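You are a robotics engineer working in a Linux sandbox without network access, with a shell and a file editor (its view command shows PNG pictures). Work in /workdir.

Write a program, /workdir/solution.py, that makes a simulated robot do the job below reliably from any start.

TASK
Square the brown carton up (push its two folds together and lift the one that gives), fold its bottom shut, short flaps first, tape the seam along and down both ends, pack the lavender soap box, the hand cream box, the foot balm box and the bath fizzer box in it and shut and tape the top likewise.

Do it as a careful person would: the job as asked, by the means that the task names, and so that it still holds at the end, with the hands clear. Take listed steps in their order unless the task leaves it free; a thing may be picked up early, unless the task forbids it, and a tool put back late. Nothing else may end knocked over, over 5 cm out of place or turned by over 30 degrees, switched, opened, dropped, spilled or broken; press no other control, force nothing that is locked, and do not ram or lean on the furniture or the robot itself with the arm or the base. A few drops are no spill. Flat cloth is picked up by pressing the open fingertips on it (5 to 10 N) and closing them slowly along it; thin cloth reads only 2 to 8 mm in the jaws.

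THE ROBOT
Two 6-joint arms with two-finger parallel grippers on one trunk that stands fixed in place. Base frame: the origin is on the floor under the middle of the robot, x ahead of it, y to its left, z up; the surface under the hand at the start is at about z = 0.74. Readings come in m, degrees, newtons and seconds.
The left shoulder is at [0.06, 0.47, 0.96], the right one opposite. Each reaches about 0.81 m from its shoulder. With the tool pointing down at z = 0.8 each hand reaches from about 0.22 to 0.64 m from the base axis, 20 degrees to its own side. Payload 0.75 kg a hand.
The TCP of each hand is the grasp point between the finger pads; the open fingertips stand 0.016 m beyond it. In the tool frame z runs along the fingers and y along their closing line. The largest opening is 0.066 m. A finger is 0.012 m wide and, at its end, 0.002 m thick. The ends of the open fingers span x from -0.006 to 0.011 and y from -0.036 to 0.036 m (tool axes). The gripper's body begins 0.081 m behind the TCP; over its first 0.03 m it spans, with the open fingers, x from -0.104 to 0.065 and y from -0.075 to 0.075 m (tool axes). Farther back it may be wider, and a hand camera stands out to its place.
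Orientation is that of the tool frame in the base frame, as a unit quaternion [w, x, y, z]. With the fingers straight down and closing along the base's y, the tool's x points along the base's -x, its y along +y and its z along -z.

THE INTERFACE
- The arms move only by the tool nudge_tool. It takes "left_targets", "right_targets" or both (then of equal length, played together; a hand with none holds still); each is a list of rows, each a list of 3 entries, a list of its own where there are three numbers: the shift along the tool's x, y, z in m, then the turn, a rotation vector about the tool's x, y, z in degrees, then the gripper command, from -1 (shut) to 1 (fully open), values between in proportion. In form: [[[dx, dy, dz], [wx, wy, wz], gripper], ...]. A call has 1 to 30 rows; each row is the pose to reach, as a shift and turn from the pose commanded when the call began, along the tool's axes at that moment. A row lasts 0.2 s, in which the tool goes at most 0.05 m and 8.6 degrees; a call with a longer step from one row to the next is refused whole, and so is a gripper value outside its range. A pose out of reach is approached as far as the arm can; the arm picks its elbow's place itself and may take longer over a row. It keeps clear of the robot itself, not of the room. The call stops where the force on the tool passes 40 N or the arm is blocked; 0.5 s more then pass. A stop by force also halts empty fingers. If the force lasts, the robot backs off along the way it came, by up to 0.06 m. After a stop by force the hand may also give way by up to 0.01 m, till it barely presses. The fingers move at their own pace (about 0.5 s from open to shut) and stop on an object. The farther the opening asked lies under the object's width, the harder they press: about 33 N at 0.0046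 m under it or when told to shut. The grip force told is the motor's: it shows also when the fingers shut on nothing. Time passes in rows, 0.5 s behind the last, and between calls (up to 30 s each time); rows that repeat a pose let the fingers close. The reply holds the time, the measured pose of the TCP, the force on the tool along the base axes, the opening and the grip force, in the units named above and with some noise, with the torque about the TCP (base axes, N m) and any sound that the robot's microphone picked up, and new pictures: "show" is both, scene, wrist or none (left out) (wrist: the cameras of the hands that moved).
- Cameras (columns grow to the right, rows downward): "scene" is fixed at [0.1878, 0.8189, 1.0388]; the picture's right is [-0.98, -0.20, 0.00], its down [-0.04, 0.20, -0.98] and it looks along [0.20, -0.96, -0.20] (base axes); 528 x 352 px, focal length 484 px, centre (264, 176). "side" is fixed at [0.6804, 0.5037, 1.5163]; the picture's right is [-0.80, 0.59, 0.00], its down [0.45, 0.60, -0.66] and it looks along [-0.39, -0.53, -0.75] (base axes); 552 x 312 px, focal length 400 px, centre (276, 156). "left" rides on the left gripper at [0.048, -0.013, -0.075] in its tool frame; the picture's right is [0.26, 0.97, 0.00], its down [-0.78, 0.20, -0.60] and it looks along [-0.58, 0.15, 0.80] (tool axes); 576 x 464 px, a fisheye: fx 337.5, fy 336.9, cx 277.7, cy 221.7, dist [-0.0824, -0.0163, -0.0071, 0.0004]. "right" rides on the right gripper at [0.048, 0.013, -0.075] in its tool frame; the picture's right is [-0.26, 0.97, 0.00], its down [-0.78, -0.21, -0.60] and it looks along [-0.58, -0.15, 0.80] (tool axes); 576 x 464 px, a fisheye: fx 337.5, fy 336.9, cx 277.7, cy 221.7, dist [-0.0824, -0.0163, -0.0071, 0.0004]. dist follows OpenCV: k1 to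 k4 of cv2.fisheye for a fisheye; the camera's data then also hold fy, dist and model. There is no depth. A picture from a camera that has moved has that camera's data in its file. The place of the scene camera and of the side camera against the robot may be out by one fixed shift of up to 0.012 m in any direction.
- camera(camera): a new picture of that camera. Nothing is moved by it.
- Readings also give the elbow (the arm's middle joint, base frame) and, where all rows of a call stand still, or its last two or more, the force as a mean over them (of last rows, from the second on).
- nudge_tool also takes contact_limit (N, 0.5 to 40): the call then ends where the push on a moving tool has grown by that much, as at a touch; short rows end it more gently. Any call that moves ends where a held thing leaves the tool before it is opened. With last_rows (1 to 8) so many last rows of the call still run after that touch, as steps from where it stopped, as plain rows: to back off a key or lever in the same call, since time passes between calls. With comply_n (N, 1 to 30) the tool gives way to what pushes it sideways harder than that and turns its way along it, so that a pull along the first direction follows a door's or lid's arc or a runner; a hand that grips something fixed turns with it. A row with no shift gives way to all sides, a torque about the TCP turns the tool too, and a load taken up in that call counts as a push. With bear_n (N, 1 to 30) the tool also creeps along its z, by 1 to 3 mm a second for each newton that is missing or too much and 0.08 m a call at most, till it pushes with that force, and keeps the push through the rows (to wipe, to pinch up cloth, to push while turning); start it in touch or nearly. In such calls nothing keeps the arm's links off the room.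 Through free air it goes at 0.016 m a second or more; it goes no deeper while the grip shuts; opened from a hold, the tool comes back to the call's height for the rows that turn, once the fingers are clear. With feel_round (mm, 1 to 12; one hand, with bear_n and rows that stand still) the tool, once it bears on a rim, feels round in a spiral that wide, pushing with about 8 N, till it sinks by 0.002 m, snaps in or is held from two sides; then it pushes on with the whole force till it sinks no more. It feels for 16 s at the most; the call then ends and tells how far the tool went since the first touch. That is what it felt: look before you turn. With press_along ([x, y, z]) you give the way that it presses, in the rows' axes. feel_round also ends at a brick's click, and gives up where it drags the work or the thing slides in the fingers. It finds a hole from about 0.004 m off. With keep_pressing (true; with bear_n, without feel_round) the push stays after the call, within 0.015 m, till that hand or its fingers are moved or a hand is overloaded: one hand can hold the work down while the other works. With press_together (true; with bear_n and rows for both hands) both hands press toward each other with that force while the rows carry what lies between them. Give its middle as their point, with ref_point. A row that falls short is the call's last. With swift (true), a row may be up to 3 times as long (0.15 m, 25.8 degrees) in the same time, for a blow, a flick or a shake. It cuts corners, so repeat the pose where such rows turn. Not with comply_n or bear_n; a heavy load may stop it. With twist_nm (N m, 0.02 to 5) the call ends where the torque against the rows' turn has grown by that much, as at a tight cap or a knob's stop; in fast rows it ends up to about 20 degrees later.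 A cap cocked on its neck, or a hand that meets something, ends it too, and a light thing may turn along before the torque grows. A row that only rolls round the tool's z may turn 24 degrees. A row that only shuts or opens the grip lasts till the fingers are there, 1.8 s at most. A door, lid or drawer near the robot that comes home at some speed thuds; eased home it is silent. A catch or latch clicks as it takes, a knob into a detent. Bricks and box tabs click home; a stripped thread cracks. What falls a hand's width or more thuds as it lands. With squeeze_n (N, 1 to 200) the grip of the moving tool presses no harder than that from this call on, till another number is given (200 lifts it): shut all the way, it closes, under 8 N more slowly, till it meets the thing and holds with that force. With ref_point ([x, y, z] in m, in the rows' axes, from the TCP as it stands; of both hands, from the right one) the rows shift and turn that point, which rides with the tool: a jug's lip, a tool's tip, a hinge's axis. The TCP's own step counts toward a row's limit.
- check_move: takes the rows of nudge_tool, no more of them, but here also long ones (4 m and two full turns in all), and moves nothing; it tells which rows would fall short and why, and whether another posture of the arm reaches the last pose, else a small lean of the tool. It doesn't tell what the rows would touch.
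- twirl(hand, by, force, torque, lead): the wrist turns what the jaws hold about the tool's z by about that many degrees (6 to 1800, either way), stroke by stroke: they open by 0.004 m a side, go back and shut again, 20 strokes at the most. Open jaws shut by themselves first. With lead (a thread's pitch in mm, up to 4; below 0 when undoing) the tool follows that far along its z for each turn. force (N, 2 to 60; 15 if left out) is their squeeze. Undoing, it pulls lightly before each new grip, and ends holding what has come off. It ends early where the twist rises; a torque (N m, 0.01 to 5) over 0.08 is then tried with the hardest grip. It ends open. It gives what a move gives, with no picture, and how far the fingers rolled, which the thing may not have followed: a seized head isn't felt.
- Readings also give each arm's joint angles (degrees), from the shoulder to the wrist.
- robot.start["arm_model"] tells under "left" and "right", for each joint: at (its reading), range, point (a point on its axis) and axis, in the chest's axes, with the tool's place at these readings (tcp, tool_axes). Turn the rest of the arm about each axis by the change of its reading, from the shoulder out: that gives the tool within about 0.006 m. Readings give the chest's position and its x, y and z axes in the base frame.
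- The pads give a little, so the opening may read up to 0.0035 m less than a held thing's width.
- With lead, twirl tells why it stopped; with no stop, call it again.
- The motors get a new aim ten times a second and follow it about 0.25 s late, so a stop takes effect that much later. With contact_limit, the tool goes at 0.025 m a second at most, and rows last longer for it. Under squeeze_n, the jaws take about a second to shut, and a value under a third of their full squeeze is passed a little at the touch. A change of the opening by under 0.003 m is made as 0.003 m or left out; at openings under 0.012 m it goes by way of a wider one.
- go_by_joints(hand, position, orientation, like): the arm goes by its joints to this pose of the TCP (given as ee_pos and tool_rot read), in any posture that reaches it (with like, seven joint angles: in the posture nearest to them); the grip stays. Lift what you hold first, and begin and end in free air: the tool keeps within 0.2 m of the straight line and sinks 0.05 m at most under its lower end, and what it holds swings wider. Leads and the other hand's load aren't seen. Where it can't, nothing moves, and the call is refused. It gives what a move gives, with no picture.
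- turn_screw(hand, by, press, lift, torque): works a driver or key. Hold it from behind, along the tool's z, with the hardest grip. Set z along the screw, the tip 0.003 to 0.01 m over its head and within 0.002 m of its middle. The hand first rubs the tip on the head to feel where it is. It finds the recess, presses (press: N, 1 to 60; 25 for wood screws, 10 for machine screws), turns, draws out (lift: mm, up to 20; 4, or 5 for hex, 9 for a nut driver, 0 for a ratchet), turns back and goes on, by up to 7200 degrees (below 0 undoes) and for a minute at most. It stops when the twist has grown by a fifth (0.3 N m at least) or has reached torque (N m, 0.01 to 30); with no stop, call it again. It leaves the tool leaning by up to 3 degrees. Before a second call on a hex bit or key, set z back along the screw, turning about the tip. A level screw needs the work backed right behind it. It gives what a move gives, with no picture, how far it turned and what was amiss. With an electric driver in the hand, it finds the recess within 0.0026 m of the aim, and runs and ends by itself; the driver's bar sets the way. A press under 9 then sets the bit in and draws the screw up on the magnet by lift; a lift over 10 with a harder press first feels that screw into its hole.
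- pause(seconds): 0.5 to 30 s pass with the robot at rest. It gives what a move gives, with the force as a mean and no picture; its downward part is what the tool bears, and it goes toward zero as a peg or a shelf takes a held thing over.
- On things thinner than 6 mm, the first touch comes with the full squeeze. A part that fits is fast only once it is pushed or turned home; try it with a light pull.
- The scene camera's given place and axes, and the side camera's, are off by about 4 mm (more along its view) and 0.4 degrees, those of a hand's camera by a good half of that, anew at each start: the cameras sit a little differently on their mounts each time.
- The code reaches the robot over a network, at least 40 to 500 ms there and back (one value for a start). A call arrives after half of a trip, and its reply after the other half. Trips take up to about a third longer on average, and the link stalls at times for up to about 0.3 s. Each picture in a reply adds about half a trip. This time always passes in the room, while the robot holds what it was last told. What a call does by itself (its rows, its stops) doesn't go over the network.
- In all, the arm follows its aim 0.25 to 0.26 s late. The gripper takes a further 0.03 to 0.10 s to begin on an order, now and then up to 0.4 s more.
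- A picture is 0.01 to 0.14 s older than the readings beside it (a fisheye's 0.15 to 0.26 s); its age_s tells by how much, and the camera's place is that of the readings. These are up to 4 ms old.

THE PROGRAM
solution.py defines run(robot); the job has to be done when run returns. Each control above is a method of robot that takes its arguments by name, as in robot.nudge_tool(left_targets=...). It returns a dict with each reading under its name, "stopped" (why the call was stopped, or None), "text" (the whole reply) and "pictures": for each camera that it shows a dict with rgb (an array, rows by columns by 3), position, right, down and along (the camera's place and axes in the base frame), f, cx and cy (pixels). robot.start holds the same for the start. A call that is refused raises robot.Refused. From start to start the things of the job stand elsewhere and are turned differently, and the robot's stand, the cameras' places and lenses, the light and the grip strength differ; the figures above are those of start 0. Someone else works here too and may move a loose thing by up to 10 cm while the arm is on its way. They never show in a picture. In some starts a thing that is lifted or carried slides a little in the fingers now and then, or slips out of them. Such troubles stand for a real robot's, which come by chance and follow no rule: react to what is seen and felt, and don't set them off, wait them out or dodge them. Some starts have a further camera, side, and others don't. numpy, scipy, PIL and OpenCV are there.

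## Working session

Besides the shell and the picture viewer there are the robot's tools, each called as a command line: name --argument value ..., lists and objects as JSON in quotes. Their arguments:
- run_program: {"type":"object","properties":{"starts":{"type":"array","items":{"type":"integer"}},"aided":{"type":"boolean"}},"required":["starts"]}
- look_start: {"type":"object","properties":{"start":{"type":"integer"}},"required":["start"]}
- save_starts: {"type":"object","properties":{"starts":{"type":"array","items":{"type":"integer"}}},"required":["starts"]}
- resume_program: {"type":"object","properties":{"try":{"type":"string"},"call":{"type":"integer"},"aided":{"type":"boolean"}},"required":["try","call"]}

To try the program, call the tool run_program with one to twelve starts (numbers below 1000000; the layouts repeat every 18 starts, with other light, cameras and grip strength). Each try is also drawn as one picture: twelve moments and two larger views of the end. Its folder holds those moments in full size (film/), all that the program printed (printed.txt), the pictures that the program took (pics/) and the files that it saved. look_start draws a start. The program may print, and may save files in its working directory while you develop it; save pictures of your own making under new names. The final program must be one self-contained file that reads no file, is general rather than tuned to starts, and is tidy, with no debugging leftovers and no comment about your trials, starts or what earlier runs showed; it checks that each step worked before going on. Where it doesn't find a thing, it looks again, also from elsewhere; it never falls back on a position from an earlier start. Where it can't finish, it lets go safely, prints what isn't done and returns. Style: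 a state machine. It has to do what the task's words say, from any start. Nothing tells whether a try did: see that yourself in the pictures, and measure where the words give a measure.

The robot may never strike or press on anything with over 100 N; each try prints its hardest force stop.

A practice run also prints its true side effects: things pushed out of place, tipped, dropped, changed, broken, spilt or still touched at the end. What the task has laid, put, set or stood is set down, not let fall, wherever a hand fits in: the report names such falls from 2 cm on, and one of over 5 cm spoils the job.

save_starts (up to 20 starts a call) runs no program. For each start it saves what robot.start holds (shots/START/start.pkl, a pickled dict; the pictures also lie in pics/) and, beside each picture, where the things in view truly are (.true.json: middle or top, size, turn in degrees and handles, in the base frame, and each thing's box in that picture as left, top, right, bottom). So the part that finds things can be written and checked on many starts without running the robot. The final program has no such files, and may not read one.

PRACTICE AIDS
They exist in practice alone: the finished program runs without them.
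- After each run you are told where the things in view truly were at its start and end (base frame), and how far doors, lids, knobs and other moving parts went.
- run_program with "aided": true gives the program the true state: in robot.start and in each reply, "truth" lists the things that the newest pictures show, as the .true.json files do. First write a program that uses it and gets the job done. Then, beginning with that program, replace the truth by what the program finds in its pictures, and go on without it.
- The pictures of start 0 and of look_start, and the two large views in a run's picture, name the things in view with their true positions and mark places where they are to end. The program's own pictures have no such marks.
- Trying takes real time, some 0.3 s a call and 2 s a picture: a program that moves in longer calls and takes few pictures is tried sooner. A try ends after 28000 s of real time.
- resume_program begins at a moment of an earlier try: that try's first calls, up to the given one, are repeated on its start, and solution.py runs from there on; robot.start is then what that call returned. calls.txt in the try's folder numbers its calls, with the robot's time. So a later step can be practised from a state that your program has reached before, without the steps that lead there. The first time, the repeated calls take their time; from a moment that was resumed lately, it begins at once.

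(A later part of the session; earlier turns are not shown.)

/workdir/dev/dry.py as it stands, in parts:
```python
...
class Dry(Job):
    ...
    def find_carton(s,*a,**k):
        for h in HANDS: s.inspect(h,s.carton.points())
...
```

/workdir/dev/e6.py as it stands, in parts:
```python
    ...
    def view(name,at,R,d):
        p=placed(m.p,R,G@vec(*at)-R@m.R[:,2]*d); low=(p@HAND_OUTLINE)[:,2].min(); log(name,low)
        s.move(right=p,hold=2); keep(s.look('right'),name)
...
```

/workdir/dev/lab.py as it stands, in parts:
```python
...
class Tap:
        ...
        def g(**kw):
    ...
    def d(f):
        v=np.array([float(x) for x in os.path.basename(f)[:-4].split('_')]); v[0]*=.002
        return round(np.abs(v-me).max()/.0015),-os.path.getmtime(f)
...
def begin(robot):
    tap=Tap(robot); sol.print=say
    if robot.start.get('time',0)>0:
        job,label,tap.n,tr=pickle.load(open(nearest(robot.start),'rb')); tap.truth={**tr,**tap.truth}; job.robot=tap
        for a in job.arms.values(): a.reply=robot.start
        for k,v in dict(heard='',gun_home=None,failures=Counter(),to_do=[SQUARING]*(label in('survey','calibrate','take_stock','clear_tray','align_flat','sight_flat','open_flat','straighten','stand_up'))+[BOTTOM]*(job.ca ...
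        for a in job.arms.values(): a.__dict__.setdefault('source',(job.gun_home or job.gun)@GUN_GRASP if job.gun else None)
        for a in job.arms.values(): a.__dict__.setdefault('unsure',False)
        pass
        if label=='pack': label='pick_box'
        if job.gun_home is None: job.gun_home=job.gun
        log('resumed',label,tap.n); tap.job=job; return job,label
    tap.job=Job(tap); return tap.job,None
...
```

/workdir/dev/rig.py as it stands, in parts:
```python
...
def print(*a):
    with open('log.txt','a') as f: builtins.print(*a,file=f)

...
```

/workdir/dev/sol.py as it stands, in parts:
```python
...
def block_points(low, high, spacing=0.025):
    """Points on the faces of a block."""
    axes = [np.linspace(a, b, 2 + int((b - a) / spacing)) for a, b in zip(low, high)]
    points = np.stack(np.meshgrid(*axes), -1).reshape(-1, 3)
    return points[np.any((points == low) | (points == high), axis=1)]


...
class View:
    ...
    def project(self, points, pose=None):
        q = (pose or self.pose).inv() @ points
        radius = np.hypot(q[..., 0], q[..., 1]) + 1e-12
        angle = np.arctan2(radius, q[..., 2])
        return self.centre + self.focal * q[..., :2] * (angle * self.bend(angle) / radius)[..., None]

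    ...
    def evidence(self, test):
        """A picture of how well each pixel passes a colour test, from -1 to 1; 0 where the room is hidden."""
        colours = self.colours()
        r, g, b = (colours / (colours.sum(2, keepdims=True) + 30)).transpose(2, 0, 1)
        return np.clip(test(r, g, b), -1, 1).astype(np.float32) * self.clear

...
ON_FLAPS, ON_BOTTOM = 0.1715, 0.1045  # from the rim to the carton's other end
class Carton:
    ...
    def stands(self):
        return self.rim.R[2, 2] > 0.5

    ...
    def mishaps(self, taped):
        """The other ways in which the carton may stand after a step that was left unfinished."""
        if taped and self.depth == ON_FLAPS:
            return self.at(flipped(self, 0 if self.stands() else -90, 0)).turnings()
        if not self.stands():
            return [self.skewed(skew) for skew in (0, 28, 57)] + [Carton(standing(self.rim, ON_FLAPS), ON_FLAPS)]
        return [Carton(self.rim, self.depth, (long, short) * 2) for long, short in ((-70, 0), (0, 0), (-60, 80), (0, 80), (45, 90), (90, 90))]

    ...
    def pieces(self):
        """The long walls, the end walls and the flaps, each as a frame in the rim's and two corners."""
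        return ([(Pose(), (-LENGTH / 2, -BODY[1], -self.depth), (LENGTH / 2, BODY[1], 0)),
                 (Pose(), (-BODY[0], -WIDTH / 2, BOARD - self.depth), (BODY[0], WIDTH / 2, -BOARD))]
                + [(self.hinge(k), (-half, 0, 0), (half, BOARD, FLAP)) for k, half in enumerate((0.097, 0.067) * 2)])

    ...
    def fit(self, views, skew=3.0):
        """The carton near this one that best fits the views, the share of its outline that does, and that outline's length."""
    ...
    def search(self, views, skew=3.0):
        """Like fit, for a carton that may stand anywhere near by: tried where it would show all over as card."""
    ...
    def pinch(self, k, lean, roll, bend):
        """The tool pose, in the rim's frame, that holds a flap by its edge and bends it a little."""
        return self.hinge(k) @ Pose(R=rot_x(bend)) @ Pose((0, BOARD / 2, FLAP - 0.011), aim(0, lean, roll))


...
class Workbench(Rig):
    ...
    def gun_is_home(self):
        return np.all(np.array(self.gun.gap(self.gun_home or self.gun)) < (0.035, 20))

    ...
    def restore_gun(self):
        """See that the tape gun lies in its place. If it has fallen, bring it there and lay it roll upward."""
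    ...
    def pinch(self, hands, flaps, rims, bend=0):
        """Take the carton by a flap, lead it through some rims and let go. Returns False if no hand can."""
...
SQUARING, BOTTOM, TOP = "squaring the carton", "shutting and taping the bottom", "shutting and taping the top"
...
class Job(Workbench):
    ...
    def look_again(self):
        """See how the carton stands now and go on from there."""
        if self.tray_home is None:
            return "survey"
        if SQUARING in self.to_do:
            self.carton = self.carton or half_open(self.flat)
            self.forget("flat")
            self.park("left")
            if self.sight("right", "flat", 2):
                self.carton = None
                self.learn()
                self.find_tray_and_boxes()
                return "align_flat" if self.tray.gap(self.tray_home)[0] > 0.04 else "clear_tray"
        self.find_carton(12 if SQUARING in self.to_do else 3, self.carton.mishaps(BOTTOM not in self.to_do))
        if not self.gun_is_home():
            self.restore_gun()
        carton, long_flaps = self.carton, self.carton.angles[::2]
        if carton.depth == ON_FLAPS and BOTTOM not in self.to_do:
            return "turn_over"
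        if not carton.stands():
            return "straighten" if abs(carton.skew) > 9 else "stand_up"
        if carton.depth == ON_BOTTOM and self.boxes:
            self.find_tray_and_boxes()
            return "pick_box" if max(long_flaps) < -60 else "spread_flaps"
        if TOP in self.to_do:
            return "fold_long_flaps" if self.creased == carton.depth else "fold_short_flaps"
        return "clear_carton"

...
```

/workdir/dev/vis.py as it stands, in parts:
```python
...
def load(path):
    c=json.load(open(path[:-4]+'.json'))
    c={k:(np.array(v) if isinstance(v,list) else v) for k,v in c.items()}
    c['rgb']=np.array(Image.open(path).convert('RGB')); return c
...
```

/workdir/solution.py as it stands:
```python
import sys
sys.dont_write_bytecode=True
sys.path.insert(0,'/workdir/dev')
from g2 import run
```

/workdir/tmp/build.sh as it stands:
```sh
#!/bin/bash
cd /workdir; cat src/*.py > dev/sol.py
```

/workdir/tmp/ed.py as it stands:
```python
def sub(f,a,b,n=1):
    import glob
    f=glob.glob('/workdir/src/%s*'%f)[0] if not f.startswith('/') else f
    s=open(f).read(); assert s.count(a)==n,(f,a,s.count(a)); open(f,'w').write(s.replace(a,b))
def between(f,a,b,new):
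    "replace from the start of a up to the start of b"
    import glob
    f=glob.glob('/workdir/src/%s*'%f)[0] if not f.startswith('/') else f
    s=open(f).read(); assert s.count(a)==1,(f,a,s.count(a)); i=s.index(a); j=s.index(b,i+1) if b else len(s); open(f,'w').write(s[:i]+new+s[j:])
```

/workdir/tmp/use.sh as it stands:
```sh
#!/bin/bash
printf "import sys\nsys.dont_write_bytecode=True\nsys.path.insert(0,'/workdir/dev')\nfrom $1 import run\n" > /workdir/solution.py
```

```bash
cd /workdir/tmp; cat > e1.py <<'EOF'
from ed import *
between('60','    def sort_flaps(self, views):','    def pinch(self, k, lean, roll, bend):','''    def covers(self, view):
        """How much more card than other things lies within the carton's outline in a view, as a share of the picture."""
        inside = np.zeros(view.clear.shape, np.uint8)
        for frame, low, high in self.pieces():
            cv2.fillConvexPoly(inside, cv2.convexHull(view.project(self.rim @ frame @ block_points(low, high, 0.03)).astype(np.int32)), 1)
        return (inside * view.evidence(is_card)).mean()

    def sort_flaps(self, views):
        """The same carton with each long flap at the angle that fits best, however far that is from where it was."""
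        carton = self
        for k in (0, 2):
            trials = [Carton(carton.rim, carton.depth, np.where(np.arange(4) == k, angle, carton.angles)) for angle in range(-90, 91, 30)]
            fits = [trial.fit(views) for trial in [carton] + trials]
            carton = max(fits, key=lambda fit: fit[1] + 10 * sum(map(fit[0].covers, views)))[0]
        return carton

''')
EOF
python3 e1.py; cd ..; bash tmp/build.sh; cat > tmp/a48.py <<'EOF'
import sys,pickle,glob
sys.path.insert(0,'/workdir/dev')
from lab import *
fs=['099_start41/fit_%d.pkl'%k for k in (284,327,437,447,453,479,508,537,547,553,576,582)]+['099_start33/fit_%d.pkl'%k for k in (585,675,744,814,894)]+['099_start32/fit_%d.pkl'%k for k in (373,389,773)]+['099_start38/fit_648.pkl','098_start21/fit_600.pkl']
for f in fs:
    try: c,views,t=pickle.load(open('/workdir/runs/'+f,'rb'))
    except Exception: print(f,'-'); continue
    t0=time.time()
    fits=[g.search(views,3)[:2] for g in [c]+c.mishaps(False)]
    b,s=max(fits,key=lambda x:x[1]); t1=time.time(); r=b.sort_flaps(views)
    print(f[9:],np.round(b.rim.p[:2],3),round(b.rim.yaw),np.round(b.angles),'%.2f'%s,'->',np.round(r.rim.p[:2],3),round(r.rim.yaw),np.round(r.angles),'%.2f'%r.fit(views)[1],'%.0f %.0f'%(t1-t0,time.time()-t1),' '.join('%s=%d'%(''.join(w[0] for w in n.split()[2:]),x['now']) for n,x in sorted(t.items()) if 'now' in x and ('front' in n or 'back' in n) and 'flap' in n))
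EOF
python3 tmp/a48.py
```

```text
41/fit_284.pkl [ 0.388 -0.109] 106 [ 0. -0.  3. 13.] 0.77 -> [ 0.388 -0.106] 106 [ 0. 25.  3. 21.] 0.76 11 4 bbf=1 btf=0 fbf=0 ftf=0
41/fit_327.pkl [ 0.376 -0.173] 170 [ 1. 25.  3. -2.] 0.70 -> [ 0.376 -0.173] 171 [35. 26.  3.  6.] 0.79 11 4 bbf=2 btf=0 fbf=39 ftf=1
41/fit_437.pkl [ 0.342 -0.167] 174 [ 41. 101.  40.  90.] 0.76 -> [ 0.342 -0.167] 174 [ 41. 108.   0.  90.] 0.83 11 4 bbf=2 btf=0 fbf=39 ftf=1
41/fit_447.pkl [ 0.341 -0.168] 174 [42. 90. 31. 90.] 0.56 -> [ 0.341 -0.168] 175 [42. 90.  1. 90.] 0.65 11 4 bbf=2 btf=0 fbf=39 ftf=1
41/fit_453.pkl [ 0.342 -0.166] 174 [ 41. 104.  56.  90.] 0.66 -> [ 0.342 -0.166] 174 [ 41. 105.   1.  90.] 0.72 11 4 bbf=2 btf=0 fbf=39 ftf=1
41/fit_479.pkl [ 0.343 -0.166] 176 [10. 80.  1. 85.] 0.64 -> [ 0.343 -0.166] 176 [56. 80.  1. 94.] 0.73 11 4 bbf=4 btf=1 fbf=52 ftf=1
41/fit_508.pkl [ 0.342 -0.165] 177 [ 6. 91.  5. 85.] 0.63 -> [ 0.342 -0.162] 176 [53. 93.  6. 85.] 0.67 10 3 bbf=4 btf=1 fbf=52 ftf=1
41/fit_537.pkl [ 0.344 -0.163] 176 [ 55. 102.  51.  90.] 0.60 -> [ 0.343 -0.163] 176 [ 55. 103.   4.  90.] 0.61 10 3 bbf=4 btf=1 fbf=52 ftf=1
41/fit_547.pkl [ 0.343 -0.166] 176 [-9. 99.  3. 78.] 0.51 -> [ 0.343 -0.162] 175 [ 54. 104.   6.  73.] 0.62 10 4 bbf=4 btf=1 fbf=52 ftf=1
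41/fit_553.pkl [ 0.343 -0.164] 176 [-6. 91.  4. 77.] 0.59 -> [ 0.343 -0.164] 176 [ 56. 128.   4.  70.] 0.71 11 4 bbf=4 btf=1 fbf=52 ftf=1
41/fit_576.pkl [ 0.319 -0.058] -143 [44. 90. 61. 92.] 0.80 -> [ 0.318 -0.059] -143 [44. 90. 89. 91.] 0.79 11 4 bbf=91 btf=3 fbf=41 ftf=0
41/fit_582.pkl [ 0.318 -0.059] -143 [43. 90. 59. 87.] 0.82 -> [ 0.318 -0.059] -143 [43. 90. 91. 78.] 0.85 11 4 bbf=91 btf=2 fbf=41 ftf=0
33/fit_585.pkl [ 0.383 -0.11 ] 159 [-82.  93. -79.  85.] 0.70 -> [ 0.383 -0.11 ] 159 [-82.  93. -79.  80.] 0.67 10 3 bbf=90 btf=-79 fbf=90 ftf=-79
33/fit_675.pkl [ 0.383 -0.11 ] 160 [33. 79. 29. 79.] 0.72 -> [ 0.383 -0.11 ] 160 [33. 79. 29. 79.] 0.72 10 4 bbf=90 btf=29 fbf=90 ftf=29
33/fit_744.pkl [ 0.383 -0.111] 161 [34. 99. 30. 90.] 0.71 -> [ 0.383 -0.111] 161 [34. 99. 29. 90.] 0.72 9 4 bbf=90 btf=29 fbf=90 ftf=29
33/fit_814.pkl [ 0.384 -0.113] 161 [34. 95. 33. 90.] 0.65 -> [ 0.385 -0.113] 161 [34. 99. 33. 90.] 0.65 10 3 bbf=90 btf=29 fbf=90 ftf=29
33/fit_894.pkl [ 0.382 -0.115] 162 [34. 98. 30. 74.] 0.76 -> [ 0.382 -0.115] 162 [ 34. 109.  30.  73.] 0.76 9 4 bbf=90 btf=29 fbf=90 ftf=29
32/fit_373.pkl [ 0.415 -0.163] 167 [88. 72. 87. 85.] 0.79 -> [ 0.414 -0.163] 167 [88. 65. 87. 85.] 0.76 11 4 bbf=90 btf=0 fbf=90 ftf=1
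32/fit_389.pkl [ 0.397 -0.159] 174 [80. 60. 91. 85.] 0.80 -> [ 0.396 -0.159] 174 [46. 45. 91. 85.] 0.72 12 4 bbf=90 btf=0 fbf=90 ftf=0
32/fit_773.pkl [ 0.379 -0.112] 158 [-78.  95. -68.  94.] 0.91 -> [ 0.379 -0.112] 158 [-78. 101. -68.  96.] 0.90 11 4 bbf=90 btf=-67 fbf=90 ftf=-78
38/fit_648.pkl [ 0.377 -0.108] 159 [-78.  98. -79.  80.] 0.69 -> [ 0.377 -0.108] 159 [-78. 118. -79.  80.] 0.71 11 4 bbf=90 btf=-80 fbf=90 ftf=-78
21/fit_600.pkl [ 0.386 -0.107] 161 [-77.  96. -79. 102.] 0.71 -> [ 0.386 -0.107] 161 [-77.  98. -79. 111.] 0.72 11 4 bbf=90 btf=-80 fbf=90 ftf=-79
```

```bash
cd /workdir/tmp; cat > e1.py <<'EOF'
from ed import *
sub('80','''        self.find_carton(12 if SQUARING in self.to_do else 3, self.carton.mishaps(BOTTOM not in self.to_do))
        if not self.gun_is_home():
            self.restore_gun()
        carton, long_flaps = self.carton, self.carton.angles[::2]
        if carton.depth == ON_FLAPS and BOTTOM not in self.to_do:
            return "turn_over"
''','''        views = self.find_carton(12 if SQUARING in self.to_do else 3, self.carton.mishaps(BOTTOM not in self.to_do))
        is_open = (BOTTOM if self.carton.depth == ON_FLAPS else TOP) in self.to_do
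        if is_open and self.carton.stands():
            if self.creased == self.carton.depth:
                self.carton.angles[1::2] = 90
            self.carton = self.carton.sort_flaps(views)
        if not self.gun_is_home():
            self.restore_gun()
        carton, long_flaps = self.carton, self.carton.angles[::2]
        if carton.depth == ON_FLAPS and not is_open:
            return "turn_over"
''')
sub('80','''        if TOP in self.to_do:
            return "fold_long_flaps" if self.creased''','''        if is_open:
            return "fold_long_flaps" if self.creased''')
EOF
python3 e1.py; cd ..; sed -i "s/for k,v in dict(heard='',gun_home=None/for k,v in dict(creased=None,heard='',gun_home=None/" dev/lab.py; bash tmp/build.sh; bash tmp/use.sh g1; cat solution.py; timeout 500 python3 dev/dry.py 053 1 2>&1 | tail -5; nproc
```

```text
import sys
sys.dont_write_bytecode=True
sys.path.insert(0,'/workdir/dev')
from g1 import run
  stand_up cpu 1 robot 32 
  fold_short_flaps cpu 0 robot 35 
    pinched to [ 0.395 -0.08   0.91 ] 167
    carry [ 0.38  -0.1    0.911] 110 -> [ 0.395 -0.08   0.911] 167 goal [ 0.395 -0.08   0.911] 167
  TROUBLE in fold_long_flaps the left hand is not on the flaps
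2
```

run_program --starts '[36,37,39,40,42,43,44,45,46,47]' --aided true

```text
start 36: the program ran to its end; ended at 1442 s after 853 calls; force stops 0; side effects: none; picture: runs/102_start36/film.png
truly, at the start (base frame, m): brown carton middle [0.369, -0.094, 0.742], turned -1.0 degrees; lavender soap box middle [0.457, 0.183, 0.759], turned 146.0 degrees; brown carton inside top [0.368, -0.139, 0.813], turned -1.0 degrees; hand cream box middle [0.405, 0.116, 0.761], turned 146.0 degrees; foot balm box middle [0.345, 0.263, 0.758], turned 146.0 degrees; bath fizzer box middle [0.291, 0.197, 0.769], turned 146.0 degrees; brown carton left bottom flap middle [0.337, -0.176, 0.748], turned to 0.0 degrees (shut 90.0, open 0.0); brown carton left wall middle [0.338, -0.093, 0.748], turned to 2.0 degrees (shut 90.0, open 0.0); brown carton front bottom flap middle [0.367, -0.18, 0.742], turned to 0.0 degrees (shut 90.0, open 0.0); brown carton left top flap middle [0.34, -0.011, 0.748], turned to 0.0 degrees (shut 90.0, open 0.0); brown carton front top flap middle [0.37, -0.008, 0.742], turned to 0.0 degrees (shut 90.0, open 0.0); brown carton back bottom flap middle [0.507, -0.182, 0.751], turned to 0.0 degrees (shut 90.0, open 0.0); brown carton back wall middle [0.508, -0.096, 0.751], turned to 178.0 degrees (shut 90.0, open 0.0); grey gift tray middle [0.378, 0.187, 0.746], turned 146.0 degrees; brown carton back top flap middle [0.51, -0.01, 0.751], turned to 0.0 degrees (shut 90.0, open 0.0); brown carton right top flap middle [0.54, -0.014, 0.744], turned to -0.0 degrees (shut 90.0, open 0.0)
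truly, at the end (base frame, m): brown carton middle [0.359, -0.17, 0.792], turned 161.0 degrees; tape gun middle [0.419, -0.544, 0.769], turned -11.0 degrees; brown carton front top flap middle [0.37, -0.136, 0.843], turned to 90.5 degrees (shut 90.0, open 0.0); grey gift tray middle [0.38, 0.196, 0.746], turned 145.0 degrees; brown carton left top flap middle [0.442, -0.124, 0.837], turned to 92.8 degrees (shut 90.0, open 0.0); brown carton right top flap middle [0.318, -0.078, 0.836], turned to 94.3 degrees (shut 90.0, open 0.0); brown carton left wall middle [0.476, -0.135, 0.792], turned to 88.0 degrees (shut 90.0, open 0.0); brown carton back top flap middle [0.39, -0.066, 0.843], turned to 90.5 degrees (shut 90.0, open 0.0)
truly, parts that move: brown carton left bottom flap turns from 90 (shut) to 0 (open) degrees: 0 at the start, 0 to 154.9 on the way, 89.7 at the end; brown carton left wall turns from 90 (shut) to 0 (open) degrees: 2 at the start, 2 to 135 on the way, 88 at the end; brown carton front bottom flap turns from 90 (shut) to 0 (open) degrees: 0 at the start, -0.3 to 90.6 on the way, 88.9 at the end; brown carton left top flap turns from 90 (shut) to 0 (open) degrees: 0 at the start, 0 to 149.7 on the way, 92.8 at the end; brown carton front top flap turns from 90 (shut) to 0 (open) degrees: 0 at the start, -151.7 to 90.8 on the way, 90.5 at the end; brown carton back bottom flap turns from 90 (shut) to 0 (open) degrees: 0 at the start, -7 to 91.1 on the way, 90.3 at the end; brown carton back wall turns from 90 (shut) to 0 (open) degrees: 178 at the start, 45 to 178 on the way, 92 at the end; brown carton back top flap turns from 90 (shut) to 0 (open) degrees: 0 at the start, -151.2 to 90.5 on the way, 90.5 at the end

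start 37: the program ran to its end; ended at 567 s after 334 calls; force stops 0; side effects: none; picture: runs/102_start37/film.png
truly, at the start (base frame, m): brown carton middle [0.446, -0.038, 0.742], turned -105.0 degrees; lavender soap box middle [0.355, 0.338, 0.759], turned -62.0 degrees; brown carton inside top [0.403, -0.027, 0.813], turned -105.0 degrees; hand cream box middle [0.432, 0.373, 0.761], turned -62.0 degrees; foot balm box middle [0.416, 0.214, 0.758], turned -62.0 degrees; bath fizzer box middle [0.494, 0.247, 0.769], turned -62.0 degrees; brown carton left bottom flap middle [0.374, 0.012, 0.748], turned to 0.0 degrees (shut 90.0, open 0.0); brown carton front bottom flap middle [0.362, -0.016, 0.742], turned to 0.0 degrees (shut 90.0, open 0.0); brown carton left wall middle [0.454, -0.009, 0.748], turned to 2.0 degrees (shut 90.0, open 0.0); brown carton back bottom flap middle [0.327, -0.152, 0.751], turned to 0.0 degrees (shut 90.0, open 0.0); brown carton back wall middle [0.41, -0.174, 0.751], turned to 178.0 degrees (shut 90.0, open 0.0); brown carton right bottom flap middle [0.323, -0.182, 0.744], turned to -0.0 degrees (shut 90.0, open 0.0); brown carton left top flap middle [0.533, -0.03, 0.748], turned to 0.0 degrees (shut 90.0, open 0.0); brown carton front top flap middle [0.529, -0.06, 0.742], turned to 0.0 degrees (shut 90.0, open 0.0); grey gift tray middle [0.422, 0.297, 0.746], turned -62.0 degrees; brown carton back top flap middle [0.494, -0.196, 0.751], turned to 0.0 degrees (shut 90.0, open 0.0)
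truly, at the end (base frame, m): brown carton middle [0.446, -0.038, 0.742], turned -105.0 degrees; lavender soap box middle [0.355, 0.338, 0.759], turned -62.0 degrees; brown carton inside top [0.403, -0.027, 0.813], turned -105.0 degrees; hand cream box middle [0.432, 0.373, 0.761], turned -62.0 degrees; foot balm box middle [0.416, 0.214, 0.758], turned -62.0 degrees; bath fizzer box middle [0.494, 0.247, 0.769], turned -62.0 degrees; tape gun middle [0.47, -0.43, 0.769], turned 0.0 degrees; grey gift tray middle [0.422, 0.297, 0.746], turned -62.0 degrees; brown carton right wall middle [0.402, -0.203, 0.744], turned to 2.0 degrees (shut 90.0, open 0.0); brown carton right bottom flap middle [0.323, -0.182, 0.744], turned to -0.0 degrees (shut 90.0, open 0.0); brown carton back wall middle [0.41, -0.174, 0.751], turned to 178.0 degrees (shut 90.0, open 0.0); brown carton back bottom flap middle [0.327, -0.152, 0.751], turned to 0.0 degrees (shut 90.0, open 0.0); brown carton back top flap middle [0.494, -0.196, 0.751], turned to 0.0 degrees (shut 90.0, open 0.0)
truly, parts that move: brown carton left bottom flap turns from 90 (shut) to 0 (open) degrees: 0 at the start, 0 to 0 on the way, 0 at the end; brown carton front bottom flap turns from 90 (shut) to 0 (open) degrees: 0 at the start, 0 to 0 on the way, 0 at the end; brown carton left wall turns from 90 (shut) to 0 (open) degrees: 2 at the start, 2 to 2 on the way, 2 at the end; brown carton back bottom flap turns from 90 (shut) to 0 (open) degrees: 0 at the start, 0 to 0 on the way, 0 at the end; brown carton back wall turns from 90 (shut) to 0 (open) degrees: 178 at the start, 178 to 178 on the way, 178 at the end; brown carton right bottom flap turns from 90 (shut) to 0 (open) degrees: -0 at the start, -0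 to -0 on the way, -0 at the end; brown carton left top flap turns from 90 (shut) to 0 (open) degrees: 0 at the start, 0 to 0 on the way, 0 at the end; brown carton front top flap turns from 90 (shut) to 0 (open) degrees: 0 at the start, 0 to 0 on the way, 0 at the end

start 39: the program ran to its end; ended at 1435 s after 794 calls; force stops 0; side effects: none; picture: runs/102_start39/film.png
truly, at the start (base frame, m): brown carton middle [0.47, -0.122, 0.742], turned -103.0 degrees; lavender soap box middle [0.347, 0.253, 0.759], turned -85.0 degrees; brown carton inside top [0.427, -0.112, 0.813], turned -103.0 degrees; hand cream box middle [0.432, 0.255, 0.761], turned -85.0 degrees; foot balm box middle [0.355, 0.115, 0.758], turned -85.0 degrees; bath fizzer box middle [0.44, 0.115, 0.769], turned -85.0 degrees; brown carton front bottom flap middle [0.386, -0.103, 0.742], turned to 0.0 degrees (shut 90.0, open 0.0); brown carton left bottom flap middle [0.396, -0.074, 0.748], turned to 0.0 degrees (shut 90.0, open 0.0); brown carton back bottom flap middle [0.355, -0.239, 0.751], turned to 0.0 degrees (shut 90.0, open 0.0); brown carton right bottom flap middle [0.352, -0.269, 0.744], turned to -0.0 degrees (shut 90.0, open 0.0); brown carton left wall middle [0.477, -0.092, 0.748], turned to 2.0 degrees (shut 90.0, open 0.0); brown carton back wall middle [0.439, -0.258, 0.751], turned to 178.0 degrees (shut 90.0, open 0.0); grey gift tray middle [0.393, 0.189, 0.746], turned -85.0 degrees; brown carton left top flap middle [0.557, -0.11, 0.748], turned to 0.0 degrees (shut 90.0, open 0.0); brown carton front top flap middle [0.554, -0.141, 0.742], turned to 0.0 degrees (shut 90.0, open 0.0); brown carton back top flap middle [0.524, -0.277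, 0.751], turned to 0.0 degrees (shut 90.0, open 0.0)
truly, at the end (base frame, m): brown carton middle [0.364, -0.179, 0.792], turned 160.0 degrees; tape gun middle [0.447, -0.502, 0.769], turned 6.0 degrees; brown carton front top flap middle [0.376, -0.145, 0.843], turned to 90.3 degrees (shut 90.0, open 0.0); grey gift tray middle [0.398, 0.196, 0.746], turned -84.0 degrees; brown carton left top flap middle [0.448, -0.134, 0.839], turned to 90.5 degrees (shut 90.0, open 0.0); brown carton right top flap middle [0.324, -0.087, 0.838], turned to 91.9 degrees (shut 90.0, open 0.0); brown carton back top flap middle [0.396, -0.076, 0.843], turned to 90.4 degrees (shut 90.0, open 0.0); brown carton left wall middle [0.482, -0.144, 0.792], turned to 88.0 degrees (shut 90.0, open 0.0)
truly, parts that move: brown carton front bottom flap turns from 90 (shut) to 0 (open) degrees: 0 at the start, -1.1 to 90.7 on the way, 90.2 at the end; brown carton left bottom flap turns from 90 (shut) to 0 (open) degrees: 0 at the start, 0 to 158.7 on the way, 89.9 at the end; brown carton back bottom flap turns from 90 (shut) to 0 (open) degrees: 0 at the start, -6.6 to 90.6 on the way, 90.2 at the end; brown carton right bottom flap turns from 90 (shut) to 0 (open) degrees: -0 at the start, -0 to 163 on the way, 89.9 at the end; brown carton left wall turns from 90 (shut) to 0 (open) degrees: 2 at the start, 2 to 135 on the way, 88 at the end; brown carton back wall turns from 90 (shut) to 0 (open) degrees: 178 at the start, 45 to 178 on the way, 92 at the end; brown carton left top flap turns from 90 (shut) to 0 (open) degrees: 0 at the start, 0 to 144.2 on the way, 90.5 at the end; brown carton front top flap turns from 90 (shut) to 0 (open) degrees: 0 at the start, -153.4 to 90.5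 on the way, 90.3 at the end

start 40: the program ran to its end; ended at 1401 s after 780 calls; force stops 0; side effects: none; picture: runs/102_start40/film.png
truly, at the start (base frame, m): brown carton middle [0.417, -0.107, 0.742], turned -78.0 degrees; lavender soap box middle [0.43, 0.197, 0.759], turned 6.0 degrees; brown carton inside top [0.373, -0.116, 0.813], turned -78.0 degrees; hand cream box middle [0.427, 0.283, 0.761], turned 6.0 degrees; foot balm box middle [0.567, 0.207, 0.758], turned 6.0 degrees; bath fizzer box middle [0.566, 0.292, 0.769], turned 6.0 degrees; brown carton front bottom flap middle [0.332, -0.125, 0.742], turned to 0.0 degrees (shut 90.0, open 0.0); brown carton left bottom flap middle [0.33, -0.095, 0.748], turned to 0.0 degrees (shut 90.0, open 0.0); brown carton left wall middle [0.41, -0.077, 0.748], turned to 2.0 degrees (shut 90.0, open 0.0); brown carton back bottom flap middle [0.362, -0.262, 0.751], turned to 0.0 degrees (shut 90.0, open 0.0); brown carton back wall middle [0.447, -0.243, 0.751], turned to 178.0 degrees (shut 90.0, open 0.0); brown carton right bottom flap middle [0.373, -0.29, 0.744], turned to -0.0 degrees (shut 90.0, open 0.0); brown carton right wall middle [0.453, -0.273, 0.744], turned to 2.0 degrees (shut 90.0, open 0.0); brown carton left top flap middle [0.491, -0.059, 0.748], turned to 0.0 degrees (shut 90.0, open 0.0); brown carton front top flap middle [0.501, -0.088, 0.742], turned to 0.0 degrees (shut 90.0, open 0.0); brown carton back top flap middle [0.531, -0.225, 0.751], turned to 0.0 degrees (shut 90.0, open 0.0)
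truly, at the end (base frame, m): brown carton middle [0.363, -0.172, 0.792], turned 161.0 degrees; brown carton front top flap middle [0.375, -0.138, 0.843], turned to 90.3 degrees (shut 90.0, open 0.0); tape gun middle [0.567, -0.446, 0.769], turned -17.0 degrees; grey gift tray middle [0.496, 0.241, 0.746], turned 20.0 degrees; brown carton left top flap middle [0.446, -0.126, 0.839], turned to 90.5 degrees (shut 90.0, open 0.0); brown carton right top flap middle [0.322, -0.081, 0.838], turned to 91.7 degrees (shut 90.0, open 0.0); brown carton back top flap middle [0.394, -0.069, 0.843], turned to 90.4 degrees (shut 90.0, open 0.0)
truly, parts that move: brown carton front bottom flap turns from 90 (shut) to 0 (open) degrees: 0 at the start, -0.5 to 90.8 on the way, 90.2 at the end; brown carton left bottom flap turns from 90 (shut) to 0 (open) degrees: 0 at the start, 0 to 156.5 on the way, 89.7 at the end; brown carton left wall turns from 90 (shut) to 0 (open) degrees: 2 at the start, 2 to 135 on the way, 88.1 at the end; brown carton back bottom flap turns from 90 (shut) to 0 (open) degrees: 0 at the start, -6.5 to 90.8 on the way, 90.2 at the end; brown carton back wall turns from 90 (shut) to 0 (open) degrees: 178 at the start, 45 to 178 on the way, 91.9 at the end; brown carton right bottom flap turns from 90 (shut) to 0 (open) degrees: -0 at the start, -0 to 168.4 on the way, 89.9 at the end; brown carton right wall turns from 90 (shut) to 0 (open) degrees: 2 at the start, 2 to 135 on the way, 88.1 at the end; brown carton left top flap turns from 90 (shut) to 0 (open) degrees: 0 at the start, 0 to 144.5 on the way, 90.5 at the end

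start 42: the program ran to its end; ended at 1477 s after 810 calls; force stops 0; side effects: none; picture: runs/102_start42/film.png
truly, at the start (base frame, m): brown carton middle [0.36, -0.14, 0.742], turned -118.0 degrees; lavender soap box middle [0.466, 0.273, 0.759], turned 172.0 degrees; brown carton inside top [0.321, -0.119, 0.813], turned -118.0 degrees; hand cream box middle [0.449, 0.189, 0.761], turned 172.0 degrees; foot balm box middle [0.33, 0.296, 0.758], turned 172.0 degrees; bath fizzer box middle [0.311, 0.213, 0.769], turned 172.0 degrees; grey gift tray middle [0.393, 0.242, 0.746], turned 172.0 degrees; brown carton left bottom flap middle [0.302, -0.075, 0.748], turned to 0.0 degrees (shut 90.0, open 0.0); brown carton front bottom flap middle [0.284, -0.099, 0.742], turned to 0.0 degrees (shut 90.0, open 0.0); brown carton left wall middle [0.374, -0.114, 0.748], turned to 2.0 degrees (shut 90.0, open 0.0); brown carton back bottom flap middle [0.217, -0.222, 0.751], turned to 0.0 degrees (shut 90.0, open 0.0); brown carton back wall middle [0.293, -0.263, 0.751], turned to 178.0 degrees (shut 90.0, open 0.0); brown carton left top flap middle [0.447, -0.153, 0.748], turned to 0.0 degrees (shut 90.0, open 0.0); red pajama shorts middle [0.689, 0.26, 0.773], its own corners (two of the hem, then the upper outer ends) [[0.643, 0.271, 0.741], [0.652, 0.141, 0.741], [0.757, 0.142, 0.746], [0.782, 0.29, 0.742]], the middle of its top edge [0.709, 0.185, 0.741], 18% lying open; brown carton front top flap middle [0.436, -0.182, 0.742], turned to 0.0 degrees (shut 90.0, open 0.0); brown carton back top flap middle [0.369, -0.305, 0.751], turned to 0.0 degrees (shut 90.0, open 0.0)
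truly, at the end (base frame, m): brown carton middle [0.333, -0.201, 0.792], turned 155.0 degrees; brown carton front top flap middle [0.349, -0.169, 0.843], turned to 90.5 degrees (shut 90.0, open 0.0); grey gift tray middle [0.395, 0.251, 0.746], turned 172.0 degrees; tape gun middle [0.524, -0.467, 0.769], turned -3.0 degrees; brown carton left top flap middle [0.423, -0.164, 0.837], turned to 93.2 degrees (shut 90.0, open 0.0); brown carton right top flap middle [0.303, -0.107, 0.836], turned to 95.0 degrees (shut 90.0, open 0.0); brown carton left wall middle [0.455, -0.179, 0.792], turned to 89.0 degrees (shut 90.0, open 0.0); brown carton back top flap middle [0.377, -0.103, 0.843], turned to 90.6 degrees (shut 90.0, open 0.0); brown carton right wall middle [0.27, -0.093, 0.792], turned to 89.0 degrees (shut 90.0, open 0.0)
truly, parts that move: brown carton left bottom flap turns from 90 (shut) to 0 (open) degrees: 0 at the start, 0 to 159.8 on the way, 90 at the end; brown carton front bottom flap turns from 90 (shut) to 0 (open) degrees: 0 at the start, -3.2 to 91.3 on the way, 90.3 at the end; brown carton left wall turns from 90 (shut) to 0 (open) degrees: 2 at the start, 2 to 135 on the way, 89 at the end; brown carton back bottom flap turns from 90 (shut) to 0 (open) degrees: 0 at the start, -6.5 to 91 on the way, 90.3 at the end; brown carton back wall turns from 90 (shut) to 0 (open) degrees: 178 at the start, 45 to 178 on the way, 91 at the end; brown carton left top flap turns from 90 (shut) to 0 (open) degrees: 0 at the start, 0 to 149.4 on the way, 93.2 at the end; brown carton front top flap turns from 90 (shut) to 0 (open) degrees: 0 at the start, -153.3 to 90.8 on the way, 90.5 at the end; brown carton back top flap turns from 90 (shut) to 0 (open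) degrees: 0 at the start, -155.7 to 90.6 on the way, 90.6 at the end

start 43: the program ran to its end; ended at 1721 s after 794 calls; force stops 0; side effects: none; picture: runs/102_start43/film.png
truly, at the start (base frame, m): brown carton middle [0.406, -0.129, 0.742], turned -107.0 degrees; lavender soap box middle [0.333, 0.227, 0.759], turned -19.0 degrees; brown carton inside top [0.363, -0.116, 0.813], turned -107.0 degrees; hand cream box middle [0.366, 0.306, 0.761], turned -19.0 degrees; foot balm box middle [0.462, 0.178, 0.758], turned -19.0 degrees; bath fizzer box middle [0.497, 0.256, 0.769], turned -19.0 degrees; brown carton left bottom flap middle [0.336, -0.076, 0.748], turned to 0.0 degrees (shut 90.0, open 0.0); brown carton front bottom flap middle [0.323, -0.104, 0.742], turned to 0.0 degrees (shut 90.0, open 0.0); brown carton left wall middle [0.415, -0.1, 0.748], turned to 2.0 degrees (shut 90.0, open 0.0); brown carton back bottom flap middle [0.282, -0.237, 0.751], turned to 0.0 degrees (shut 90.0, open 0.0); brown carton back wall middle [0.364, -0.263, 0.751], turned to 178.0 degrees (shut 90.0, open 0.0); brown carton right bottom flap middle [0.277, -0.267, 0.744], turned to -0.0 degrees (shut 90.0, open 0.0); grey gift tray middle [0.41, 0.243, 0.746], turned -19.0 degrees; brown carton right wall middle [0.355, -0.292, 0.744], turned to 2.0 degrees (shut 90.0, open 0.0); brown carton left top flap middle [0.494, -0.125, 0.748], turned to 0.0 degrees (shut 90.0, open 0.0); brown carton front top flap middle [0.488, -0.155, 0.742], turned to 0.0 degrees (shut 90.0, open 0.0)
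truly, at the end (base frame, m): brown carton middle [0.361, -0.174, 0.792], turned 161.0 degrees; grey gift tray middle [0.417, 0.243, 0.746], turned -18.0 degrees; brown carton front top flap middle [0.372, -0.14, 0.843], turned to 90.2 degrees (shut 90.0, open 0.0); brown carton left top flap middle [0.444, -0.128, 0.839], turned to 90.7 degrees (shut 90.0, open 0.0); brown carton right top flap middle [0.32, -0.082, 0.838], turned to 92.4 degrees (shut 90.0, open 0.0); tape gun middle [0.589, -0.505, 0.769], turned -19.0 degrees; brown carton back top flap middle [0.391, -0.07, 0.843], turned to 90.4 degrees (shut 90.0, open 0.0); brown carton left wall middle [0.478, -0.139, 0.792], turned to 87.8 degrees (shut 90.0, open 0.0)
truly, parts that move: brown carton left bottom flap turns from 90 (shut) to 0 (open) degrees: 0 at the start, 0 to 157.3 on the way, 89.7 at the end; brown carton front bottom flap turns from 90 (shut) to 0 (open) degrees: 0 at the start, -0.9 to 90.8 on the way, 90.3 at the end; brown carton left wall turns from 90 (shut) to 0 (open) degrees: 2 at the start, 2 to 135 on the way, 87.8 at the end; brown carton back bottom flap turns from 90 (shut) to 0 (open) degrees: 0 at the start, -7.2 to 90.7 on the way, 90.3 at the end; brown carton back wall turns from 90 (shut) to 0 (open) degrees: 178 at the start, 45 to 178 on the way, 92.2 at the end; brown carton right bottom flap turns from 90 (shut) to 0 (open) degrees: -0 at the start, -0 to 166.6 on the way, 89.9 at the end; brown carton right wall turns from 90 (shut) to 0 (open) degrees: 2 at the start, 2 to 135 on the way, 87.8 at the end; brown carton left top flap turns from 90 (shut) to 0 (open) degrees: 0 at the start, 0 to 144.6 on the way, 90.7 at the end

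start 44: the program ran to its end; ended at 1083 s after 538 calls; force stops 0; side effects: none; picture: runs/102_start44/film.png
truly, at the start (base frame, m): brown carton middle [0.506, -0.222, 0.742], turned -73.0 degrees; lavender soap box middle [0.604, 0.171, 0.759], turned 157.0 degrees; brown carton inside top [0.463, -0.235, 0.813], turned -73.0 degrees; hand cream box middle [0.565, 0.096, 0.761], turned 157.0 degrees; foot balm box middle [0.48, 0.231, 0.758], turned 157.0 degrees; bath fizzer box middle [0.439, 0.156, 0.769], turned 157.0 degrees; brown carton left bottom flap middle [0.418, -0.218, 0.748], turned to 0.0 degrees (shut 90.0, open 0.0); grey gift tray middle [0.526, 0.162, 0.746], turned 157.0 degrees; brown carton front bottom flap middle [0.424, -0.248, 0.742], turned to 0.0 degrees (shut 90.0, open 0.0); brown carton left wall middle [0.497, -0.193, 0.748], turned to 2.0 degrees (shut 90.0, open 0.0); brown carton left top flap middle [0.576, -0.169, 0.748], turned to 0.0 degrees (shut 90.0, open 0.0); brown carton back bottom flap middle [0.465, -0.381, 0.751], turned to 0.0 degrees (shut 90.0, open 0.0); brown carton front top flap middle [0.589, -0.197, 0.742], turned to 0.0 degrees (shut 90.0, open 0.0); brown carton right bottom flap middle [0.477, -0.409, 0.744], turned to -0.0 degrees (shut 90.0, open 0.0); brown carton back wall middle [0.547, -0.356, 0.751], turned to 178.0 degrees (shut 90.0, open 0.0)
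truly, at the end (base frame, m): lavender soap box middle [0.607, 0.186, 0.759], turned 158.0 degrees; hand cream box middle [0.569, 0.11, 0.761], turned 158.0 degrees; foot balm box middle [0.481, 0.244, 0.758], turned 158.0 degrees; bath fizzer box middle [0.441, 0.168, 0.769], turned 158.0 degrees; tape gun middle [0.544, -0.585, 0.769], turned 12.0 degrees
truly, parts that move: brown carton left bottom flap turns from 90 (shut) to 0 (open) degrees: 0 at the start, 0 to 167.4 on the way, 100 at the end; brown carton front bottom flap turns from 90 (shut) to 0 (open) degrees: 0 at the start, -0.5 to 80.2 on the way, 41.1 at the end; brown carton left wall turns from 90 (shut) to 0 (open) degrees: 2 at the start, 2 to 133.8 on the way, 87.2 at the end; brown carton left top flap turns from 90 (shut) to 0 (open) degrees: 0 at the start, 0 to 0 on the way, 0 at the end; brown carton back bottom flap turns from 90 (shut) to 0 (open) degrees: 0 at the start, -8.9 to 5.2 on the way, 0.1 at the end; brown carton front top flap turns from 90 (shut) to 0 (open) degrees: 0 at the start, -0.2 to 7.5 on the way, 2.1 at the end; brown carton right bottom flap turns from 90 (shut) to 0 (open) degrees: -0 at the start, -0 to 161 on the way, 96 at the end; brown carton back wall turns from 90 (shut) to 0 (open) degrees: 178 at the start, 46.2 to 178 on the way, 92.8 at the end
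/workdir/dev/lab.py:114: RuntimeWarning: Mean of empty slice.
  A,B=np.array(A),np.array(B); R=Rotation.align_vectors(B-B.mean(0),A-A.mean(0))[0].as_matrix(); box=Pose(B.mean(0)-R@A.mean(0),R)
  ret = ret.dtype.type(ret / rcount)

start 45: the program ran to its end; ended at 736 s after 410 calls; force stops 0; side effects: none; picture: runs/102_start45/film.png
truly, at the start (base frame, m): brown carton middle [0.348, -0.218, 0.742], turned -80.0 degrees; lavender soap box middle [0.432, 0.017, 0.759], turned 102.0 degrees; brown carton inside top [0.304, -0.225, 0.813], turned -80.0 degrees; hand cream box middle [0.348, 0.004, 0.761], turned 102.0 degrees; foot balm box middle [0.408, 0.152, 0.758], turned 102.0 degrees; bath fizzer box middle [0.323, 0.142, 0.769], turned 102.0 degrees; grey gift tray middle [0.379, 0.075, 0.746], turned 102.0 degrees; brown carton back top flap middle [0.456, -0.342, 0.751], turned to 0.0 degrees (shut 90.0, open 0.0); brown carton back wall middle [0.371, -0.356, 0.751], turned to 178.0 degrees (shut 90.0, open 0.0); brown carton left wall middle [0.343, -0.188, 0.748], turned to 2.0 degrees (shut 90.0, open 0.0); brown carton left top flap middle [0.424, -0.175, 0.748], turned to 0.0 degrees (shut 90.0, open 0.0); brown carton back bottom flap middle [0.286, -0.37, 0.751], turned to 0.0 degrees (shut 90.0, open 0.0); tape gun middle [0.451, -0.531, 0.769], turned 6.0 degrees; brown carton front top flap middle [0.433, -0.204, 0.742], turned to 0.0 degrees (shut 90.0, open 0.0); brown carton left bottom flap middle [0.262, -0.202, 0.748], turned to 0.0 degrees (shut 90.0, open 0.0); brown carton front bottom flap middle [0.263, -0.232, 0.742], turned to 0.0 degrees (shut 90.0, open 0.0)
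truly, at the end (base frame, m): lavender soap box middle [0.432, 0.017, 0.759], turned 102.0 degrees; brown carton inside top [0.304, -0.225, 0.813], turned -80.0 degrees; hand cream box middle [0.348, 0.004, 0.761], turned 102.0 degrees; foot balm box middle [0.408, 0.152, 0.758], turned 102.0 degrees; bath fizzer box middle [0.323, 0.142, 0.769], turned 102.0 degrees; brown carton back bottom flap middle [0.286, -0.37, 0.751], turned to 0.0 degrees (shut 90.0, open 0.0); brown carton back wall middle [0.371, -0.356, 0.751], turned to 178.0 degrees (shut 90.0, open 0.0); tape gun middle [0.451, -0.531, 0.769], turned 6.0 degrees; brown carton back top flap middle [0.456, -0.342, 0.751], turned to 0.0 degrees (shut 90.0, open 0.0); brown carton front bottom flap middle [0.263, -0.232, 0.742], turned to 0.0 degrees (shut 90.0, open 0.0); brown carton left bottom flap middle [0.262, -0.202, 0.748], turned to 0.0 degrees (shut 90.0, open 0.0); brown carton left wall middle [0.343, -0.188, 0.748], turned to 2.0 degrees (shut 90.0, open 0.0); brown carton front top flap middle [0.433, -0.204, 0.742], turned to 0.0 degrees (shut 90.0, open 0.0); brown carton left top flap middle [0.424, -0.175, 0.748], turned to 0.0 degrees (shut 90.0, open 0.0)
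truly, parts that move: brown carton back top flap turns from 90 (shut) to 0 (open) degrees: 0 at the start, 0 to 0 on the way, 0 at the end; brown carton back wall turns from 90 (shut) to 0 (open) degrees: 178 at the start, 178 to 178 on the way, 178 at the end; brown carton left wall turns from 90 (shut) to 0 (open) degrees: 2 at the start, 2 to 2 on the way, 2 at the end; brown carton left top flap turns from 90 (shut) to 0 (open) degrees: 0 at the start, 0 to 0 on the way, 0 at the end; brown carton back bottom flap turns from 90 (shut) to 0 (open) degrees: 0 at the start, 0 to 0 on the way, 0 at the end; brown carton front top flap turns from 90 (shut) to 0 (open) degrees: 0 at the start, 0 to 0 on the way, 0 at the end; brown carton left bottom flap turns from 90 (shut) to 0 (open) degrees: 0 at the start, 0 to 0 on the way, 0 at the end; brown carton front bottom flap turns from 90 (shut) to 0 (open) degrees: 0 at the start, 0 to 0 on the way, 0 at the end

start 46: the program ran to its end; ended at 1543 s after 913 calls; force stops 0; side effects: none; picture: runs/102_start46/film.png
truly, at the start (base frame, m): brown carton middle [0.361, -0.142, 0.742], turned -75.0 degrees; lavender soap box middle [0.398, 0.066, 0.759], turned 14.0 degrees; brown carton inside top [0.318, -0.154, 0.813], turned -75.0 degrees; hand cream box middle [0.382, 0.149, 0.761], turned 14.0 degrees; foot balm box middle [0.533, 0.095, 0.758], turned 14.0 degrees; bath fizzer box middle [0.519, 0.179, 0.769], turned 14.0 degrees; brown carton left bottom flap middle [0.274, -0.135, 0.748], turned to 0.0 degrees (shut 90.0, open 0.0); brown carton left wall middle [0.353, -0.113, 0.748], turned to 2.0 degrees (shut 90.0, open 0.0); brown carton front bottom flap middle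 [0.278, -0.165, 0.742], turned to 0.0 degrees (shut 90.0, open 0.0); brown carton left top flap middle [0.433, -0.091, 0.748], turned to 0.0 degrees (shut 90.0, open 0.0); brown carton back bottom flap middle [0.315, -0.3, 0.751], turned to 0.0 degrees (shut 90.0, open 0.0); brown carton back wall middle [0.399, -0.277, 0.751], turned to 178.0 degrees (shut 90.0, open 0.0); brown carton front top flap middle [0.445, -0.119, 0.742], turned to 0.0 degrees (shut 90.0, open 0.0); grey gift tray middle [0.454, 0.121, 0.746], turned 14.0 degrees; brown carton back top flap middle [0.482, -0.254, 0.751], turned to 0.0 degrees (shut 90.0, open 0.0); tape gun middle [0.434, -0.467, 0.769], turned -9.0 degrees
truly, at the end (base frame, m): brown carton middle [0.349, -0.175, 0.792], turned 161.0 degrees; tape gun middle [0.43, -0.468, 0.769], turned -9.0 degrees; brown carton front top flap middle [0.361, -0.141, 0.843], turned to 90.3 degrees (shut 90.0, open 0.0); brown carton left top flap middle [0.432, -0.129, 0.838], turned to 91.4 degrees (shut 90.0, open 0.0); brown carton right top flap middle [0.308, -0.083, 0.839], turned to 90.6 degrees (shut 90.0, open 0.0); brown carton left wall middle [0.466, -0.14, 0.792], turned to 87.2 degrees (shut 90.0, open 0.0); brown carton back top flap middle [0.378, -0.071, 0.843], turned to 90.3 degrees (shut 90.0, open 0.0)
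truly, parts that move: brown carton left bottom flap turns from 90 (shut) to 0 (open) degrees: 0 at the start, 0 to 154 on the way, 89.7 at the end; brown carton left wall turns from 90 (shut) to 0 (open) degrees: 2 at the start, 2 to 135 on the way, 87.2 at the end; brown carton front bottom flap turns from 90 (shut) to 0 (open) degrees: 0 at the start, -0.3 to 90.5 on the way, 90.1 at the end; brown carton left top flap turns from 90 (shut) to 0 (open) degrees: 0 at the start, 0 to 149.7 on the way, 91.4 at the end; brown carton back bottom flap turns from 90 (shut) to 0 (open) degrees: 0 at the start, -5.4 to 90.6 on the way, 90.2 at the end; brown carton back wall turns from 90 (shut) to 0 (open) degrees: 178 at the start, 45 to 178 on the way, 92.8 at the end; brown carton front top flap turns from 90 (shut) to 0 (open) degrees: 0 at the start, -153.8 to 90.5 on the way, 90.3 at the end; brown carton back top flap turns from 90 (shut) to 0 (open) degrees: 0 at the start, -152.5 to 90.4 on the way, 90.3 at the end

start 47: the program ran to its end; ended at 843 s after 418 calls; force stops 0; side effects: none; picture: runs/102_start47/film.png
truly, at the start (base frame, m): brown carton middle [0.492, -0.098, 0.742], turned -143.0 degrees; lavender soap box middle [0.397, 0.185, 0.759], turned 29.0 degrees; brown carton inside top [0.465, -0.063, 0.813], turned -143.0 degrees; hand cream box middle [0.361, 0.263, 0.761], turned 29.0 degrees; foot balm box middle [0.52, 0.247, 0.758], turned 29.0 degrees; bath fizzer box middle [0.486, 0.326, 0.769], turned 29.0 degrees; brown carton back bottom flap middle [0.328, -0.113, 0.751], turned to 0.0 degrees (shut 90.0, open 0.0); brown carton right bottom flap middle [0.306, -0.134, 0.744], turned to -0.0 degrees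 (shut 90.0, open 0.0); grey gift tray middle [0.437, 0.253, 0.746], turned 29.0 degrees; brown carton back wall middle [0.38, -0.182, 0.751], turned to 178.0 degrees (shut 90.0, open 0.0); brown carton front bottom flap middle [0.44, -0.029, 0.742], turned to 0.0 degrees (shut 90.0, open 0.0); brown carton right wall middle [0.356, -0.2, 0.744], turned to 2.0 degrees (shut 90.0, open 0.0); brown carton left bottom flap middle [0.467, -0.014, 0.748], turned to 0.0 degrees (shut 90.0, open 0.0); brown carton left wall middle [0.516, -0.08, 0.748], turned to 2.0 degrees (shut 90.0, open 0.0); brown carton back top flap middle [0.432, -0.251, 0.751], turned to 0.0 degrees (shut 90.0, open 0.0); brown carton right top flap middle [0.405, -0.266, 0.744], turned to -0.0 degrees (shut 90.0, open 0.0)
truly, at the end (base frame, m): lavender soap box middle [0.397, 0.185, 0.759], turned 29.0 degrees; brown carton inside top [0.465, -0.063, 0.813], turned -143.0 degrees; hand cream box middle [0.361, 0.263, 0.761], turned 29.0 degrees; foot balm box middle [0.52, 0.247, 0.758], turned 29.0 degrees; bath fizzer box middle [0.486, 0.326, 0.769], turned 29.0 degrees; tape gun middle [0.456, -0.512, 0.769], turned -7.0 degrees; brown carton right top flap middle [0.405, -0.266, 0.744], turned to -0.0 degrees (shut 90.0, open 0.0); grey gift tray middle [0.437, 0.253, 0.746], turned 29.0 degrees; brown carton back top flap middle [0.432, -0.251, 0.751], turned to 0.0 degrees (shut 90.0, open 0.0); brown carton right wall middle [0.356, -0.2, 0.744], turned to 2.0 degrees (shut 90.0, open 0.0); brown carton back wall middle [0.38, -0.182, 0.751], turned to 178.0 degrees (shut 90.0, open 0.0)
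truly, parts that move: brown carton back bottom flap turns from 90 (shut) to 0 (open) degrees: 0 at the start, 0 to 0 on the way, 0 at the end; brown carton right bottom flap turns from 90 (shut) to 0 (open) degrees: -0 at the start, -0 to -0 on the way, -0 at the end; brown carton back wall turns from 90 (shut) to 0 (open) degrees: 178 at the start, 178 to 178 on the way, 178 at the end; brown carton front bottom flap turns from 90 (shut) to 0 (open) degrees: 0 at the start, 0 to 0 on the way, 0 at the end; brown carton right wall turns from 90 (shut) to 0 (open) degrees: 2 at the start, 2 to 2 on the way, 2 at the end; brown carton left bottom flap turns from 90 (shut) to 0 (open) degrees: 0 at the start, 0 to 0 on the way, 0 at the end; brown carton left wall turns from 90 (shut) to 0 (open) degrees: 2 at the start, 2 to 2 on the way, 2 at the end; brown carton back top flap turns from 90 (shut) to 0 (open) degrees: 0 at the start, 0 to 0 on the way, 0 at the end
```

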